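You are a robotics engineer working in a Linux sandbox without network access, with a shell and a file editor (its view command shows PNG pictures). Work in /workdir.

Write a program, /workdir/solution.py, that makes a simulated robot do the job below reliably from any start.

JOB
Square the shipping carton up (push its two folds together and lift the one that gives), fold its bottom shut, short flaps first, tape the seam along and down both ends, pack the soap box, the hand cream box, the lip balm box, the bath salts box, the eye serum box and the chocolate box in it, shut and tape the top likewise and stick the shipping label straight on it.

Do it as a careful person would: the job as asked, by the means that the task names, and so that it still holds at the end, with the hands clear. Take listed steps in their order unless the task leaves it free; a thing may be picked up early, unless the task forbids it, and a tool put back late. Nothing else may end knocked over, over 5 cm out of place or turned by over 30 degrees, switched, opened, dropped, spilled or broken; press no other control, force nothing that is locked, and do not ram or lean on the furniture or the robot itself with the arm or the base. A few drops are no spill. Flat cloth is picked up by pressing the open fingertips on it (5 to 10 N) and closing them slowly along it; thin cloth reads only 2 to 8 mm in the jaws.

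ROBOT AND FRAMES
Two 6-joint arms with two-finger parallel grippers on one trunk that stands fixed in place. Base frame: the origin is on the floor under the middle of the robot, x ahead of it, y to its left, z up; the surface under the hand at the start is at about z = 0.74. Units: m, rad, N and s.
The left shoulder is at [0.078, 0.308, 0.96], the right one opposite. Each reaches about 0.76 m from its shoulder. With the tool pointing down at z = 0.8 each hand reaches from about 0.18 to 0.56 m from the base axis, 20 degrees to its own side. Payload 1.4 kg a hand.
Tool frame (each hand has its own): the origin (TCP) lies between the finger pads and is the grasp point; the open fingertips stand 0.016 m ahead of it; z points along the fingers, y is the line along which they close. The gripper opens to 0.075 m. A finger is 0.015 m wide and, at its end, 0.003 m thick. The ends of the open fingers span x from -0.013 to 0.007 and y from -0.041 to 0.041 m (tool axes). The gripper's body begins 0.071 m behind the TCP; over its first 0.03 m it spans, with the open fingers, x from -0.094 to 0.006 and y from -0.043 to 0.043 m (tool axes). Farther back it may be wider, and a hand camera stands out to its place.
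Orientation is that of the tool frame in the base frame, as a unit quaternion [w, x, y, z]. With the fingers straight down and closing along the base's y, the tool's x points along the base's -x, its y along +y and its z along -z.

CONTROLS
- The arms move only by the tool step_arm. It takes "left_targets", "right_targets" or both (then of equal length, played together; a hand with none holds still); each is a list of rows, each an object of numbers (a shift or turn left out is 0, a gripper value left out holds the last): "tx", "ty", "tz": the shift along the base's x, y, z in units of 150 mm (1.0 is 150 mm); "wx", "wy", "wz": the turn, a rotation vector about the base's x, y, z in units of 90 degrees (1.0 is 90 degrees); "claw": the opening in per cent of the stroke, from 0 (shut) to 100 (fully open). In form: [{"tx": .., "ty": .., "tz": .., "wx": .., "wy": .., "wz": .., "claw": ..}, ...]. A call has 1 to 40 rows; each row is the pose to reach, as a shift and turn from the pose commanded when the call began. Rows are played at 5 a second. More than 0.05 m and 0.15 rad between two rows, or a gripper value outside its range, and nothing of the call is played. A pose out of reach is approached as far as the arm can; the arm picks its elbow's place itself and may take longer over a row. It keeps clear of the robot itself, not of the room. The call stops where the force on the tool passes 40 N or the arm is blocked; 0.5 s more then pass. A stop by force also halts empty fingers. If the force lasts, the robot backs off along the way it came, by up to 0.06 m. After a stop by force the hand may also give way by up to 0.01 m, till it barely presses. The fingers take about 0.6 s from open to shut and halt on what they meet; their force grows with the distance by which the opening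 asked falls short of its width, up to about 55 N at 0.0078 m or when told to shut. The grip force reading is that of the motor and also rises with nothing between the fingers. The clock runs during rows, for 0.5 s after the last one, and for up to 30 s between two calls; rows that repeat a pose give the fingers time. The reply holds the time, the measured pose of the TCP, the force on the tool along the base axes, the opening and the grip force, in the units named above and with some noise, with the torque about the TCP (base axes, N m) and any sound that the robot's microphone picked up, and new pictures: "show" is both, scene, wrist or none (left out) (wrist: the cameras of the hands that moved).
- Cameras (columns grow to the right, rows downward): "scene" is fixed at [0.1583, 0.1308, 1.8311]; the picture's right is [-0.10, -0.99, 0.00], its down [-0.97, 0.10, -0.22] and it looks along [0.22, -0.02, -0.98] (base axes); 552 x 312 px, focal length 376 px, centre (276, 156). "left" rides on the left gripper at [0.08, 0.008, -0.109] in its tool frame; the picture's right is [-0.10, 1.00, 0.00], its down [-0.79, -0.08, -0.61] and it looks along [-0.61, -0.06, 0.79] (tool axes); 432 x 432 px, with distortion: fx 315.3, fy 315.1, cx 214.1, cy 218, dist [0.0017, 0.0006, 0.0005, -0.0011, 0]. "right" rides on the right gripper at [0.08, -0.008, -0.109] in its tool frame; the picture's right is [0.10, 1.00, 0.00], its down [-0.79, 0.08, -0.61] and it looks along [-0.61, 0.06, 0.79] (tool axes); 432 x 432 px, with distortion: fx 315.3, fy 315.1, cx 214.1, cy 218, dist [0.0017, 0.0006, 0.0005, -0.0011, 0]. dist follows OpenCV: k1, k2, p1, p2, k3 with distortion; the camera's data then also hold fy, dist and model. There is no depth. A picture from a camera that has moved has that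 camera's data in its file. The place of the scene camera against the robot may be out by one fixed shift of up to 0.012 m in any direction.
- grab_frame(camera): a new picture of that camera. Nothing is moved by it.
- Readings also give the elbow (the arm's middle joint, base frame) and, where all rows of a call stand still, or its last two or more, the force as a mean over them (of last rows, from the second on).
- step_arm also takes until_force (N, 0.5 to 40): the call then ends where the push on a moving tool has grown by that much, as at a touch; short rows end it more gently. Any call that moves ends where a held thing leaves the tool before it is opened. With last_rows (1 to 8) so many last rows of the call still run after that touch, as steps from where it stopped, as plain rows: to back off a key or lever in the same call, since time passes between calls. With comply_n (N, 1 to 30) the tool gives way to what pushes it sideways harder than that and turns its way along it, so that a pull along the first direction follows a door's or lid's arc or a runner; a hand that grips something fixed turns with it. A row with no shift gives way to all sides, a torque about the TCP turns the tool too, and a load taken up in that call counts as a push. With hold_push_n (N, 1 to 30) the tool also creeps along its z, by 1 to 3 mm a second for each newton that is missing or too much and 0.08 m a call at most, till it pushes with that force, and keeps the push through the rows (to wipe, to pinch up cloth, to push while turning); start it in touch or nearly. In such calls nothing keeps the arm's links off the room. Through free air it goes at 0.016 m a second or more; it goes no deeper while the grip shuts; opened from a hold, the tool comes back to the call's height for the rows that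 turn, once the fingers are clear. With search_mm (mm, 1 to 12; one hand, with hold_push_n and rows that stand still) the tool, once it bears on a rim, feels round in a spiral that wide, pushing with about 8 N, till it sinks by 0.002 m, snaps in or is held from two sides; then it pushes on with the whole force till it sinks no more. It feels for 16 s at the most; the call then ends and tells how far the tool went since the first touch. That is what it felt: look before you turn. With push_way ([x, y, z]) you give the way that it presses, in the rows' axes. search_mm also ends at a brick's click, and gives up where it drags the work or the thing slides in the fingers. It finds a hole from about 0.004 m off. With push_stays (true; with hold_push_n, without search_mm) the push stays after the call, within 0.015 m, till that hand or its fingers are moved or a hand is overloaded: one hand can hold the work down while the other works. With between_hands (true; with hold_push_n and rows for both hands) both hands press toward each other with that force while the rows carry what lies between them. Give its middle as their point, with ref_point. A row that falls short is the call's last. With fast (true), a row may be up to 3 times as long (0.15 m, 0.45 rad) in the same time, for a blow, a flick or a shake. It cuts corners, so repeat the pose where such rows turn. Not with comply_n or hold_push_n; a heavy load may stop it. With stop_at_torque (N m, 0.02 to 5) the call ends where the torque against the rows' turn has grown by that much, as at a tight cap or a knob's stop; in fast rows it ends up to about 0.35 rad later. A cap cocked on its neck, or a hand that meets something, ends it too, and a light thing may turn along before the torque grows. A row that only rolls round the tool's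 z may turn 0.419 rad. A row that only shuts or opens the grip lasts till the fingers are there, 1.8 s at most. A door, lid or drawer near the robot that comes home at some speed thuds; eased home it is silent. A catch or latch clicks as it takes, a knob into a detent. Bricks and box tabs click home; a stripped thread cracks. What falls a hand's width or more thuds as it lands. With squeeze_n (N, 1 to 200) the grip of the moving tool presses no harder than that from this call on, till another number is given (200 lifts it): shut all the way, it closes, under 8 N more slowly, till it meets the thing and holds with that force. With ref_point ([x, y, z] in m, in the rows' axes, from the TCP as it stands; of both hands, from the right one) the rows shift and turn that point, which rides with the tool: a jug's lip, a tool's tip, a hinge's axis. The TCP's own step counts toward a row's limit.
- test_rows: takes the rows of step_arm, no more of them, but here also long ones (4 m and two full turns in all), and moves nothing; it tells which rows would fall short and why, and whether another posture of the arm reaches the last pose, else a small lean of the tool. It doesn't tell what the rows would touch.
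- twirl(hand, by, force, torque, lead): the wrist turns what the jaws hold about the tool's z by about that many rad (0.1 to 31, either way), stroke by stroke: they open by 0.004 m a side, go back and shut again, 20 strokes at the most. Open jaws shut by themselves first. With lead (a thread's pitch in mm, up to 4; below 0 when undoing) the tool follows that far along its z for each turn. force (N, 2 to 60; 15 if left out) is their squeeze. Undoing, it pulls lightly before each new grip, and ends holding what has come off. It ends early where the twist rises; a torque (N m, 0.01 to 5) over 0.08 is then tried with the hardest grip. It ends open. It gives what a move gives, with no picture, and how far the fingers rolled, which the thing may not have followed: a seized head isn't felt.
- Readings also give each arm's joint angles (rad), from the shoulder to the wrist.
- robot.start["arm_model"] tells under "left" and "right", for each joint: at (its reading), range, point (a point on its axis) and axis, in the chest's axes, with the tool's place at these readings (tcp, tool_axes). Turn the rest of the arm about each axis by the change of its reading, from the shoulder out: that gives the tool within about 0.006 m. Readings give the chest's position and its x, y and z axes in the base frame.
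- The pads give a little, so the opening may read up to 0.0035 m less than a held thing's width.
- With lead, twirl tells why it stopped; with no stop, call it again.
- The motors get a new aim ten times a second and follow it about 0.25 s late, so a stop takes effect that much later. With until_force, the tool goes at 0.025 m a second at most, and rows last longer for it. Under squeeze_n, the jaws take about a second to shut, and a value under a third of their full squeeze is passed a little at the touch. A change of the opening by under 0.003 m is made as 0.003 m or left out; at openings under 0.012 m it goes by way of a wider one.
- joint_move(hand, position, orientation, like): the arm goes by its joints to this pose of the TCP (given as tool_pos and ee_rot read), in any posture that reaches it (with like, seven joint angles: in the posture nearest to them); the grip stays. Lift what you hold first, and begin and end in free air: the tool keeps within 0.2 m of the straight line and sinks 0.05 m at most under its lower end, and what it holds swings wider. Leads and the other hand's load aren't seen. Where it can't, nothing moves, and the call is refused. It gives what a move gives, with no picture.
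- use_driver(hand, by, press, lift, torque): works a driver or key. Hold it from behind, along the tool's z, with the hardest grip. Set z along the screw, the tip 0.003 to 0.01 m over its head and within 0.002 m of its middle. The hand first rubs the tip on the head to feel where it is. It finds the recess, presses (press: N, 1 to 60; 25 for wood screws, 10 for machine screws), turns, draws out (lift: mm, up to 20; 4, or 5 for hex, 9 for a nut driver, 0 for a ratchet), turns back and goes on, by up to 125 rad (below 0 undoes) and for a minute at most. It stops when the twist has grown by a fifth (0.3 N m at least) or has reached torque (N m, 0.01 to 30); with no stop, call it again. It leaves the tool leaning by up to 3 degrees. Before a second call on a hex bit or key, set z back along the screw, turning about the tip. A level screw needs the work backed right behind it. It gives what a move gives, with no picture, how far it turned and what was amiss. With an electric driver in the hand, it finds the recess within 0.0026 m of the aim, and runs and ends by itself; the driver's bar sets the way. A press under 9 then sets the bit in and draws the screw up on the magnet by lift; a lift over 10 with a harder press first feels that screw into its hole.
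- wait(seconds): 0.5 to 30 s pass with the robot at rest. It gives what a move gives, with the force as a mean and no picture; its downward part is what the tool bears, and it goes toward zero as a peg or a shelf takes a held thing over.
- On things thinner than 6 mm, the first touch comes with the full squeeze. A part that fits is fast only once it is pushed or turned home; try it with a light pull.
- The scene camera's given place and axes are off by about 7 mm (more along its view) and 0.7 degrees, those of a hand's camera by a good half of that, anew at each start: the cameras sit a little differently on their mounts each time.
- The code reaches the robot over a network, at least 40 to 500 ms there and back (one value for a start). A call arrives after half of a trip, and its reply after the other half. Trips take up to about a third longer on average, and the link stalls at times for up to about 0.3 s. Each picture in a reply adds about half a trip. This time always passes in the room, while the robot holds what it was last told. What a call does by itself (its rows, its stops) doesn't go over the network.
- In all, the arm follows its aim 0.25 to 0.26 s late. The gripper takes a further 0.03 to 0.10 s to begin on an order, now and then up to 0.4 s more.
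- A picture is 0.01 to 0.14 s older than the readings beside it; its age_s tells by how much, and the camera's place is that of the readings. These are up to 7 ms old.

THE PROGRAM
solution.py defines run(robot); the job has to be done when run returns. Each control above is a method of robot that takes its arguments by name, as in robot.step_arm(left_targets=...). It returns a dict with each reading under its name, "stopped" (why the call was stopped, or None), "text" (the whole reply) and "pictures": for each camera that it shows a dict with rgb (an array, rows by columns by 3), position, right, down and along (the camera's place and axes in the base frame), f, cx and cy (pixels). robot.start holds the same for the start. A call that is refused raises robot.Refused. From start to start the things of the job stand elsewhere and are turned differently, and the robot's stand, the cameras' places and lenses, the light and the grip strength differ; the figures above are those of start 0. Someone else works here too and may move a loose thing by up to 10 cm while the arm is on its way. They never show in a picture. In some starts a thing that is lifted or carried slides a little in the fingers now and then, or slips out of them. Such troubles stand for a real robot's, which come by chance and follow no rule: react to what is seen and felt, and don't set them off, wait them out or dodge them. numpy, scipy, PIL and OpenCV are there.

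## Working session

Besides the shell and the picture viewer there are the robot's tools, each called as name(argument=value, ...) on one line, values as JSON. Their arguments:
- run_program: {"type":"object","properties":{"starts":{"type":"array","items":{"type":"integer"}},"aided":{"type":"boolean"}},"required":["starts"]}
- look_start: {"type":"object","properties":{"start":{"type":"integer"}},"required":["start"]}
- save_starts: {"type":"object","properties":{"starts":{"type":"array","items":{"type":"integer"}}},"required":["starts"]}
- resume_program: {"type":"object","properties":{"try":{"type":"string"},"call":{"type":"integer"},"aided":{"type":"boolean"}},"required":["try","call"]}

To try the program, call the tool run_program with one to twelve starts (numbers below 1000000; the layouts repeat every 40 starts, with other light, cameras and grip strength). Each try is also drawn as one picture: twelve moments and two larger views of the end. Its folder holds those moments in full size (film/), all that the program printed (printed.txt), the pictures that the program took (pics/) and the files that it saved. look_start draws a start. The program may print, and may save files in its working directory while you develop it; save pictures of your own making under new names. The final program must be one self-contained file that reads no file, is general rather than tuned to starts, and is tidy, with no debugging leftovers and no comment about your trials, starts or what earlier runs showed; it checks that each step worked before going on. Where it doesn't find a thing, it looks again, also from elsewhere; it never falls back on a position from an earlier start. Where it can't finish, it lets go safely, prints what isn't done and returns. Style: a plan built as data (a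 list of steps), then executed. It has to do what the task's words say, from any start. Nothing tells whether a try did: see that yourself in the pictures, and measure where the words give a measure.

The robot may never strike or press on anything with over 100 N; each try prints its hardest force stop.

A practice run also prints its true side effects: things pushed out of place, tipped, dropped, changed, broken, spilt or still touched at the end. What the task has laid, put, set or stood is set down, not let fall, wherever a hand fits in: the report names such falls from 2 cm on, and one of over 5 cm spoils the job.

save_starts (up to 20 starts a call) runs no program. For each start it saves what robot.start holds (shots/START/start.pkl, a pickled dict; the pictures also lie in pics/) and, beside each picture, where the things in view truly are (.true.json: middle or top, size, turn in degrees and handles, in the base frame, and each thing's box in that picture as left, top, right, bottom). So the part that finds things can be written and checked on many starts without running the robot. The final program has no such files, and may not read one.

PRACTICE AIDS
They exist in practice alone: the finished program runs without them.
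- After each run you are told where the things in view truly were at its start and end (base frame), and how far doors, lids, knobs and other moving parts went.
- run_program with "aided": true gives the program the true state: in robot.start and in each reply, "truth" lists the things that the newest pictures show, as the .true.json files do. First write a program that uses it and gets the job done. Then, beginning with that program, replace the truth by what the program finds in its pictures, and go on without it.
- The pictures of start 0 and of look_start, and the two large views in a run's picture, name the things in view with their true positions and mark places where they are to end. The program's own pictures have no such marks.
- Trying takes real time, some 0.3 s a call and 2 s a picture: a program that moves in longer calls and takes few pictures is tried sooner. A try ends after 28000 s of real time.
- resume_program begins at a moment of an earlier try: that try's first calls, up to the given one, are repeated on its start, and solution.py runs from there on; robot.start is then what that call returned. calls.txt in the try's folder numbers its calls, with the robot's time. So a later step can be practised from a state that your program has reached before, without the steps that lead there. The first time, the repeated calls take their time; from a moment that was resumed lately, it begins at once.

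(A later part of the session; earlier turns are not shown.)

```bash
cd /workdir && cat src/b_rig.py
```

```text
# ---------------------------------------------------------------- the arms

SHOULDER_OUT, UPPER_ARM, FOREARM, ELBOW_ZERO = 0.02, 0.264, 0.2523, -0.240
WRIST, TOOL_AHEAD, TOOL_ASIDE = 0.074, 0.1664, 0.044
LOWEST = V(-2.571, -1.524, 0.5, -1.524, 0.047, -2.047)
HIGHEST = V(3.007, 2.047, 3.042, 1.524, 3.095, 2.047)
STIFFNESS = V(80, 80, 80, 10, 10, 10)
TIP = V(0, 0, 0.016)
STROKE = 0.075
CAMERA_EDGE = np.array([(0.1, y, z) for y in (-0.02, 0.02) for z in (-0.1, -0.135)])
HOME = V(0.55, -0.55, 1.85, 1.5, 1.57, 0)
AHEAD = V(0, 0.15, 1.8, 1.19, 1.57, 0)
# How far the joint zeros, the base (shift, turn) and the camera (shift, turn) may be off.
ERROR_SPREAD = np.repeat([0.014, 0.05, 0.015, 0.006, 0.005, 0.006], 3)


class Aim(namedtuple("Aim", "position R ref wrench claw")):
    """A pose of the TCP, the tool point that matters, the wrench to exert, and the opening."""

    @property
    def point(self):
        return self.position + self.R @ self.ref

    def shifted(self, by):
        return self._replace(position=self.position + by)

    def towards(self, other, share):
        R = rotation(rotation_vector(other.R @ self.R.T) * share) @ self.R
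        point = mix(self.position + self.R @ other.ref, other.point, share)
        return other._replace(position=point - R @ other.ref, R=R, wrench=mix(self.wrench, other.wrench, share))


def aim(point, R, force=ZERO, ref=TIP, claw=None):
    """The tool point ref stands at this point and pushes with this force."""
    return Aim(point - R @ ref, R, ref, np.r_[force, np.cross(R @ ref, force)], claw)


def clear_of_shelf(target):
    """The same aim, pitched back as far as the camera needs to miss the shelf that carries the arms."""
    point, R = target.point, target.R
    for _ in range(40):
        corners = point + (CAMERA_EDGE - target.ref) @ R.T
        if not ((corners[:, 0] < 0.19) & (corners[:, 2] < 0.905)).any():
            break
        R = Ry(1) @ R
    return target._replace(position=point - R @ target.ref, R=R)


class Arm:
    """One arm's geometry, and how far its readings are off."""

    def __init__(self, name):
        self.name, self.side = name, SIDE[name]
        self.base = V(0.06, 0.3 * self.side, 0.9602)
        self.error = np.zeros(len(ERROR_SPREAD))
        self.camera = V(0.08, 0.008 * self.side, -0.109)
        self.sight = unit(V(-0.33, 0, 0.94))
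        self.shade = None

    def chain(self, q):
        """The pose that these readings claim, and each joint's axis with a point on it."""
        heading, bend, roll = -self.side * q[0], self.side * (q[4] - math.pi / 2), -self.side * q[5]
        out = V(math.cos(heading), math.sin(heading), 0)
        across = V(-out[1], out[0], 0)

        def link(angle):
            return math.sin(angle) * out + math.cos(angle) * UP

        shoulder = self.base + SHOULDER_OUT * out
        elbow = shoulder + UPPER_ARM * link(q[1])
        wrist = elbow + FOREARM * link(q[1] + q[2] + ELBOW_ZERO)
        pitch = q[1] + q[2] + q[3]
        hand = wrist + WRIST * link(pitch)
        x0 = link(pitch + math.pi / 2)
        z = math.cos(bend) * link(pitch) + math.sin(bend) * across
        y0 = math.cos(bend) * across - math.sin(bend) * link(pitch)
        x, y = math.cos(roll) * x0 + math.sin(roll) * y0, math.cos(roll) * y0 - math.sin(roll) * x0
        axes = [-self.side * UP, across, across, across, -self.side * x0, -self.side * z]
        points = [self.base, shoulder, elbow, wrist, hand, hand]
        return hand + TOOL_AHEAD * z + TOOL_ASIDE * x, np.array([x, y, z]).T, np.array(axes), np.array(points)

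    def jacobian(self, q, ref=ZERO):
        p, R, axes, points = self.chain(q + self.error[:6])
        return np.vstack([np.cross(axes, p + R @ ref - points).T, axes.T])

    def pose(self, q, error=None):
        """Where the tool truly is at these readings."""
        error = self.error if error is None else error
        p, R = self.chain(q + error[:6])[:2]
        turn = rotation(error[9:12])
        return self.base + error[6:9] + turn @ (p - self.base), turn @ R

    def joints(self, p, R):
        """The readings at which the tool truly has this pose, whatever the joints' limits."""
        turn = rotation(self.error[9:12]).T
        R = turn @ R
        x, z = R[:, 0], R[:, 2]
        hand = turn @ (p - self.base - self.error[6:9]) - TOOL_AHEAD * z - TOOL_ASIDE * x
        heading = math.atan2(hand[1], hand[0])
        out = V(math.cos(heading), math.sin(heading), 0)
        bend = math.asin(np.clip(z @ V(-out[1], out[0], 0), -1, 1))
        pitch = (math.atan2(z @ out, z[2]) + 1.14) % (2 * math.pi) - 1.14
        x0 = math.cos(pitch) * out - math.sin(pitch) * UP
        roll = math.atan2(x @ np.cross(z, x0), x @ x0)
        r, h = hand @ out - SHOULDER_OUT - WRIST * math.sin(pitch), hand[2] - WRIST * math.cos(pitch)
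        elbow = math.acos(np.clip((r * r + h * h - UPPER_ARM ** 2 - FOREARM ** 2) / (2 * UPPER_ARM * FOREARM), -1, 1))
        q1 = math.atan2(r, h) - math.atan2(FOREARM * math.sin(elbow), UPPER_ARM + FOREARM * math.cos(elbow))
        q2 = elbow - ELBOW_ZERO
        return V(-self.side * heading, q1, q2, pitch - q1 - q2, math.pi / 2 + self.side * bend,
                 -self.side * roll) - self.error[:6]

    def margin(self, target):
        """How far the joints are from their limits at this aim."""
        q = self.joints(target.position, target.R)
        return min((q - LOWEST).min(), (HIGHEST - q).min())

    def solve(self, target):
        """Readings to stand at and to command.  Where a joint or the room runs out, the tool's lean gives way."""
        target = clear_of_shelf(target)
        q = self.joints(target.position, target.R)
        spring = self.jacobian(np.clip(q, LOWEST, HIGHEST)).T @ target.wrench / STIFFNESS
        low, high = np.maximum(LOWEST, LOWEST - spring), np.minimum(HIGHEST, HIGHEST - spring)
        if ((q < low) | (q > high)).any():
            weights = V(1, 1, 1, 0.025, 0.025, 0.025)

            def misses(at):
                p, R = self.pose(at)
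                return weights * np.r_[p + R @ target.ref - target.point, rotation_vector(R @ target.R.T)]

            q = least_squares(misses, np.clip(q, low + 0.001, high - 0.001), bounds=(low, high), ftol=1e-5, max_nfev=30,
                              jac=lambda at: weights[:, None] * self.jacobian(at, target.ref)).x
        return q, q + spring

    def gaze(self, eye, target, roll=0):
        """An aim with the camera near eye, the target in its clear view, and the wrist so rolled."""
        def misses(q):
            p, R = self.pose(q)
            camera = p + R @ self.camera
            return np.r_[camera - eye, unit(target - camera) - R @ self.sight, 0.05 * (q[5] - math.radians(roll))]

        first = V(-self.side * math.atan2(*(target - self.base)[1::-1]), 0, 1.6, 1.2, 1.57, math.radians(roll))
        q = least_squares(misses, np.clip(first, LOWEST + 0.01, HIGHEST - 0.01), bounds=(LOWEST, HIGHEST), ftol=1e-4).x
        return aim(*self.pose(q), ref=ZERO, claw=STROKE)


class Rig:
    """The robot, moved in true coordinates."""

    def __init__(self, robot):
        self.robot, self.reading = robot, dict(robot.start)
        self.arms = {hand: Arm(hand) for hand in HANDS}
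        self.aims, self.commanded = {}, {}
        self.heard, self.adrift = "", False
        for hand in HANDS:
            self.forget(hand)

    def take(self, reply):
        self.reading.update(reply)
        self.heard += " ".join(line for line in reply["text"].split("\n") if "heard" in line)
        return reply

    def read_pose(self, hand):
        w, x, y, z = self.reading[hand + "_ee_rot"]
        return V(*self.reading[hand + "_tool_pos"]), Rotation.from_quat([x, y, z, w]).as_matrix()

    def q(self, hand):
        return np.delete(self.reading[hand + "_joint angles"], 2)

    def pose(self, hand):
        return self.arms[hand].pose(self.q(hand))

    def point(self, hand, ref=TIP):
        p, R = self.pose(hand)
        return p + R @ ref

    def opening(self, hand):
        return self.reading[hand + "_opening"]

    def forget(self, hand):
        """Take the hand to be commanded to where it is, as it is after a stop."""
        self.commanded[hand] = self.read_pose(hand)
        self.aims[hand] = aim(*self.pose(hand), ref=ZERO)

    def resume(self):
        """After a stop the commands are known only roughly: give them anew, once the hands are in free air."""
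        for hand in HANDS:
            p, R = self.commanded[hand]
            x, y, z, w = Rotation.from_matrix(R).as_quat().tolist()
            self.take(self.robot.joint_move(hand=hand, position=p.tolist(), orientation=[w, x, y, z],
                                            like=list(self.reading[hand + "_joint angles"])))
        self.adrift = False

    def play(self, paths, **options):
        """Play one aim a row for each hand.  Returns why the robot stopped, if it did."""
        poses = {hand: [self.commanded[hand] + (self.aims[hand],)] for hand in paths}
        for targets in zip(*paths.values()):
            new = {hand: self.arms[hand].chain(self.arms[hand].solve(target)[1])[:2] + (target,)
                   for hand, target in zip(paths, targets)}
            legs = {hand: (poses[hand][-1], new[hand][0] - poses[hand][-1][0],
                           rotation_vector(new[hand][1] @ poses[hand][-1][1].T)) for hand in paths}
            count = max(max(1, math.ceil(np.linalg.norm(shift) / 0.048), math.ceil(np.linalg.norm(turn) / 0.145))
                        for _, shift, turn in legs.values())
            for hand, ((p, R, _), shift, turn) in legs.items():
                poses[hand] += [(p + shift * k / count, rotation(turn * k / count) @ R, new[hand][2])
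                                for k in range(1, count + 1)]
        for first, last in calls([sum(np.linalg.norm(pose[2].wrench) for pose in row) for row in zip(*poses.values())]):
            rows = {hand + "_targets": [self.row(hand, *pose) for pose in poses[hand][first:last + 1]] for hand in paths}
            reply = self.take(self.robot.step_arm(**rows, **options))
            if reply["stopped"] or "out of reach" in reply["text"]:
                self.adrift = True
                for hand in HANDS:
                    self.forget(hand)
                return reply["stopped"] or "out of reach"
            for hand in paths:
                p, R, target = poses[hand][last]
                self.commanded[hand], self.aims[hand] = (p, R), target._replace(claw=None)
        return None

    def row(self, hand, p, R, target):
        p0, R0 = self.commanded[hand]
        values = np.r_[(p - p0) / 0.15, rotation_vector(R @ R0.T) / (math.pi / 2)]
        row = dict(zip(("tx", "ty", "tz", "wx", "wy", "wz"), map(float, values)))
        if target.claw is not None:
            row["claw"] = float(np.clip(100 * target.claw / STROKE, 0, 100))
        return row

    def move(self, *stages, step=0.012, may_stop=False, **options):
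        """Take the hands in straight lines through stages: dicts of an aim for each hand.

        A stage may set its own "step" (metres a row) and "hold" (rows to stay there).
        """
        hands = [hand for hand in HANDS if any(hand in stage for stage in stages)]
        now, paths = dict(self.aims), {hand: [] for hand in hands}
        for stage in stages:
            goal = {hand: stage.get(hand, now[hand]) for hand in hands}
            count = max(rows_between(now[hand], goal[hand], stage.get("step", step)) for hand in hands)
            for hand in hands:
                paths[hand] += [now[hand].towards(goal[hand], k / count) for k in range(1, count + 1)]
                paths[hand] += [goal[hand]] * stage.get("hold", 0)
            now.update(goal)
        stopped = self.play(paths, **options)
        if stopped and not may_stop:
            raise Trouble(f"the move was stopped: {stopped}")
        return stopped

    def go(self, hand, *targets, **options):
        return self.move(*({hand: target} for target in targets), **options)

    def swing(self, **goals):
        """Take the hands through free air by turning their joints evenly."""
        ends = {hand: [self.arms[hand].solve(target)[0] for target in (self.aims[hand], goal)]
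                for hand, goal in goals.items()}
        count = max(1 + int(np.abs(last - first).max() / 0.09) for first, last in ends.values())
        paths = {}
        for hand, goal in goals.items():
            paths[hand] = []
            for share in np.arange(1, count) / count:
                p, R = self.arms[hand].pose(mix(*ends[hand], share))
                paths[hand].append(self.aims[hand].towards(goal, share)._replace(position=p, R=R))
            paths[hand].append(goal)
        stopped = self.play(paths)
        if stopped:
            raise Trouble(f"the move was stopped: {stopped}")
        if self.adrift:
            self.resume()

    def grip(self, hand, opening, **options):
        self.move({hand: self.aims[hand]._replace(claw=opening), "hold": 2}, **options)

    def settle(self, **targets):
        """Correct the commands by what the hands trail, so that they stand at these aims, unless something holds them off."""
        for _ in range(2):
            misses = {hand: target.point - self.point(hand, target.ref) for hand, target in targets.items()}
            if 0.0015 < max(map(np.linalg.norm, misses.values())) < 0.01:
                self.move({hand: self.aims[hand].shifted(miss) for hand, miss in misses.items()})

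    def wait(self, seconds):
        self.take(self.robot.wait(seconds=seconds))

    def home(self, hand):
        return aim(*self.arms[hand].pose(HOME), ref=ZERO, claw=STROKE)

    def view(self, hand):
        picture = self.take(self.robot.grab_frame(camera=hand))["pictures"][hand]
        return View(picture, self.arms[hand], self.q(hand), self.read_pose(hand))


def calls(loads):
    """First and last row of each call.  A call that ends under a heavy load counts as blocked, so cut at light ones."""
    first = 1
    while first < len(loads):
        last = len(loads) - 1
        if last - first >= 40:
            last = min(range(first + 39, first + 9, -1), key=lambda row: max(loads[row], 8))
        yield first, last
        first = last + 1


def rows_between(a, b, step):
    way = np.linalg.norm(b.point - a.position - a.R @ b.ref)
    turn = np.linalg.norm(rotation_vector(b.R @ a.R.T))
    return max(1, math.ceil(way / step), math.ceil(turn / 0.12), math.ceil(np.linalg.norm((b.wrench - a.wrench)[:3]) / 4))
```

```bash
cd /workdir && cat src/j_label.py && cat src/y_plan.py && cat dev/ed.py
```

```text
# ---------------------------------------------------------------- the label

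LABEL_HALF, PINCH_DEPTH, LAYING_TILT = 0.057, 0.016, 35
Hold = namedtuple("Hold", "depth aside twist slope")


def label_pinch(place, tilt, x, z, claw=None, y=0):
    """The right fingers point along the label, down by tilt, and close across its thickness."""
    return aim(place(x, y, z), place.axes @ Ry(tilt - 90) @ Rz(-90) @ DOWN, claw=claw)


def label_place(job):
    return job.carton.place._replace(yaw=job.carton.place.yaw + 90)


def look_at_label(job):
    views, old = [], job.label
    for back, aside, height in ((0.14, 0.03, 0.27), (0.2, -0.05, 0.33), (0.16, 0.1, 0.4)):
        target = old(z=LABEL_LEVEL)
        views += look(job.rig, right=(target + V(-back, aside, height), target))
        fit = find_label(views, around(old, 0.2))
        if found(fit, 60):
            job.label = Place(*fit.x)
            return
    raise Trouble("the label is not to be seen")


def take_label(job):
    """Lift the end that stands out from the feeder on one finger, held as flat as the arm allows, pinch it and peel."""
    look_at_carton(job)
    look_at_label(job)
    rig, place = job.rig, job.label

    def gape(tilt):
        return min(0.007 + (PINCH_DEPTH * sind(tilt) + 0.008) / cosd(tilt), STROKE)

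    def under(tilt, lift=0, ahead=0, up=0, share=1):
        """The lower finger has come this far past touching the label's end, with this share of the gape left."""
        off = share * gape(tilt) / 2 + lift
        x, z = PINCH_DEPTH * cosd(tilt) + off * sind(tilt), off * cosd(tilt) - PINCH_DEPTH * sind(tilt)
        return label_pinch(place, tilt, x + ahead - LABEL_HALF, z + up + LABEL_LEVEL, share * gape(tilt))

    def fits(tilt):
        target, half = under(tilt, -0.007), max(gape(tilt) / 2 + 0.02, 0.043)
        corners = block((-0.094, -half, -0.071), (0.006, half, -0.1)) @ target.R.T + target.position
        return rig.arms["right"].margin(target) > 0.03 and not ((corners[:, 0] < 0.183) & (corners[:, 2] < 0.892)).any()

    tilt = next(filter(fits, range(44, 70, 3)), 70)
    below = under(tilt, -0.007)
    rig.swing(right=backed(below, 0.08, below.claw))
    rig.go("right", backed(below, 0.025))
    rig.settle(right=backed(below, 0.025))
    rig.go("right", below, under(tilt, 0.003), under(tilt, 0.003, 0.003, 0.012), step=0.005)
    rig.move({"right": under(tilt, 0.003, 0.005, 0.018, 0.4), "hold": 1}, {"right": under(tilt, 0.003, 0.006, 0.024, 0), "hold": 4})
    rig.go("right", under(tilt, 0, 0.014, 0.055, 0), under(tilt, 0, 0.02, 0.16, 0))


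def holds_label(job):
    """Bring the label over the carton, and see with the left camera how it lies in the fingers."""
    rig, place = job.rig, label_place(job)
    target, middle = label_pinch(place, LAYING_TILT, 0.02, job.hinge + 0.105), place(0.02, 0, job.hinge + 0.03)
    rig.swing(right=target)
    tip, views = rig.point("right"), []

    def solids(x):
        depth, aside, twist, slope = x
        return (LABEL + V(LABEL_HALF - depth, aside, 0))[None] @ (place.axes @ Ry(slope) @ Rz(twist)).T + tip

    usual = V(PINCH_DEPTH, 0, 0, LAYING_TILT + 12)
    for eye in (V(-0.06, 0.17, 0.25), V(-0.1, 0.2, 0.22)):
        views += look(rig, left=(middle + eye, middle, -50))
        fit = locate(views, [paper_image(view) for view in views], solids, [usual], (0.004, 0.004, 3, 0), (0.01, 0.01, 10, 5))
        if found(fit, 50, 0.5):
            job.held["right"] = Hold(*fit.x)
            return True
    return False


def on_label(job, x, up, force=0, gape=0.048, **extra):
    """The left fingertips stand side by side on the label."""
    R = slant("left", job.carton.place.yaw, 0, 35, -90)
    return {"left": aim(label_place(job)(x, 0, job.hinge + 0.004 + up), R, -force * UP, claw=gape), **extra}


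def lay_label(job):
    """Set the label's free end on the carton, lay the rest down, and draw the finger out while the left hand holds it."""
    rig, hold = job.rig, job.held["right"]
    place, free = label_place(job), 2 * LABEL_HALF - hold.depth
    place = place._replace(yaw=place.yaw - hold.twist)

    def held(slope, up=0, back=0):
        return label_pinch(place, LAYING_TILT, LABEL_HALF - free * cosd(slope) - back,
                           job.hinge + 0.002 + free * sind(slope) + up, y=-hold.aside)

    rig.go("right", held(hold.slope, 0.015))
    rig.settle(right=held(hold.slope, 0.015))
    rig.go("right", *(held(slope) for slope in np.linspace(hold.slope, 7, 5)), step=0.006)
    rig.swing(**on_label(job, 0.06, 0.07))
    rig.move(on_label(job, 0.025, 0.02), on_label(job, 0.025, 0, step=0.006), on_label(job, 0.025, 0, 8, hold=2))
    rig.grip("right", 0.014)
    del job.held["right"]
    rig.move({"right": held(7, 0, 0.03), "step": 0.005}, {"right": held(7, 0.08, 0.12), "step": 0.02})
    rig.move(on_label(job, 0.025, 0), on_label(job, 0.025, 0.025))


def press_label(job):
    """Press the label all over, dab by dab: a wipe would drag the carton along."""
    job.rig.swing(**on_label(job, 0.025, 0.03), right=job.rig.home("right"))
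    for gape, way in ((0.052, -1), (0.018, 1)):
        job.rig.move(*(on_label(job, way * x, up, force, gape, hold=int(force > 0)) for x in np.linspace(-0.049, 0.049, 8)
                       for up, force in ((0.008, 0), (0, 0), (0, 7), (0.008, 0))))
    job.rig.move(on_label(job, 0.08, 0.08), step=0.025)


def is_labelled(job):
    views, place = look_at_carton(job), label_place(job)
    solid = LABEL[None] + (job.hinge + CARD_THICKNESS) * UP
    fit = locate(views, [paper_image(view) for view in views], lambda x: Place(*x).carry(solid), [place[:3]], (0.008, 0.008, 4), (0.02, 0.02, 10))
    return found(fit, 60) and Place(*fit.x).distance(place) < 0.03 and abs(fit.x[2] - place.yaw) < 6


def stand_clear(job):
    job.rig.swing(**{hand: job.rig.home(hand) for hand in HANDS})
# ---------------------------------------------------------------- the plan

# After a failure the plan is taken up again so many steps back; a step that finds its work done does nothing.
Step = namedtuple("Step", "name action check arguments back", defaults=(None, (), 0))
TRIES = 7


def sealing(face):
    return [
        Step(f"fold the short {face} flaps", fold_short_flaps),
        Step(f"fold the long {face} flaps", fold_long_flaps, long_flaps_folded),
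        Step("set the carton right", present_bare_end),
        Step(f"tape the {face} from one end", tape_end, back=1),
        Step("turn the carton round", present_bare_end),
        Step(f"tape the {face} from the other end", tape_end, back=1),
        Step(f"lay the gun down and inspect the {face} tape", park_gun, is_taped, back=4),
    ]


PLAN = [
    Step("calibrate the arms", calibrate),
    Step("find the things", take_stock),
    Step("clear the spot to work at", clear_spot),
    Step("bring the flat carton within easy reach", shift_flat),
    Step("square the carton up", square_up, is_square, back=1),
    Step("stand it bottom up", stand_up, ready_to_fold),
    *sealing("bottom"),
    Step("turn the carton over", turn_over, is_top_up),
    Step("spread the short top flaps", spread_short_flaps, short_flaps_spread),
    *(Step(f"pack the {box.name}", pack, is_packed, (box,)) for box in BOXES),
    *sealing("top"),
    Step("put the tape gun back", restore_gun, gun_is_back),
    Step("take the label", take_label, holds_label),
    Step("lay the label on the carton", lay_label),
    Step("press the label down", press_label, is_labelled),
    Step("take the hands away", stand_clear),
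]


def withdraw(job):
    """Draw the hands back and up out of whatever they were doing, and find the carton anew."""
    rig, stages, rests = job.rig, [{}, {}], {}
    rig.wait(1)
    for hand in HANDS:
        p, R = rig.pose(hand)
        if isinstance(job.held.get(hand), Grasp) and rig.opening(hand) < 0.012:
            del job.held[hand]
        start, height, grasp = aim(p, R, ref=ZERO), job.hinge + 0.11, job.held.get(hand)
        if grasp is None:
            start, rests[hand] = backed(start, 0.04, min(rig.opening(hand) + 0.012, STROKE)), rig.home(hand)
        elif hand == "right" and isinstance(grasp, Grasp):
            start, rests[hand] = grasp.aim(p, R @ grasp.axes.T, grasp.at), gun_ready(job)
            height = max(1.03, height + p[2] - (p + R @ grasp.axes.T @ (ROLLER - grasp.at))[2])
        stages[0][hand], stages[1][hand] = start, start.shifted(max(height - start.position[2], 0) * UP)
    rig.move(*stages, step=0.02, may_stop=True)
    rig.swing(**rests)
    if job.carton and job.free_hands:
        look_at_carton(job)
        rig.swing(**{hand: rig.home(hand) for hand in job.free_hands})


def let_go(job):
    """Lay down what the hands hold, and take them away."""
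    if isinstance(job.held.get("right"), Grasp):
        park_gun(job)
    if "left" in job.held:
        put_aside(job, min(BOXES, key=lambda box: abs(box.width - job.rig.opening("left"))))
    stand_clear(job)


def attempt(job, step):
    """Do a step and check it.  Returns whether it worked."""
    try:
        step.action(job, *step.arguments)
        if step.check is None or step.check(job, *step.arguments):
            return True
        print(f"{step.name}: that did not work")
    except (Trouble, job.rig.robot.Refused) as trouble:
        print(f"{step.name}: {trouble}")
    return False


def execute(job, number=0):
    """Work through the plan.  Returns the steps that are not done."""
    failures = Counter()
    while number < len(PLAN) and failures[number] < TRIES:
        job.failures = failures[number]
        if attempt(job, PLAN[number]):
            number += 1
        else:
            failures[number] += 1
            attempt(job, Step("withdraw", withdraw))
            number -= PLAN[number].back * (failures[number] < TRIES)
    return PLAN[number:]


def run(robot):
    job = Job(robot)
    left_over = execute(job)
    if left_over:
        attempt(job, Step("let go", let_go))
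        print("Not done: " + "; ".join(step.name for step in left_over))
    else:
        print("Done.")
def sub(p,*pairs):
    p='/workdir/'+p; s=open(p).read()
    for a,b in pairs:
        assert a in s,(p,a)
        s=s.replace(a,b)
    open(p,'w').write(s)
def cut(p,a,b,new):
    p='/workdir/'+p; s=open(p).read(); i=s.index(a); j=s.index(b,i) if b else len(s); open(p,'w').write(s[:i]+new+s[j:])
```

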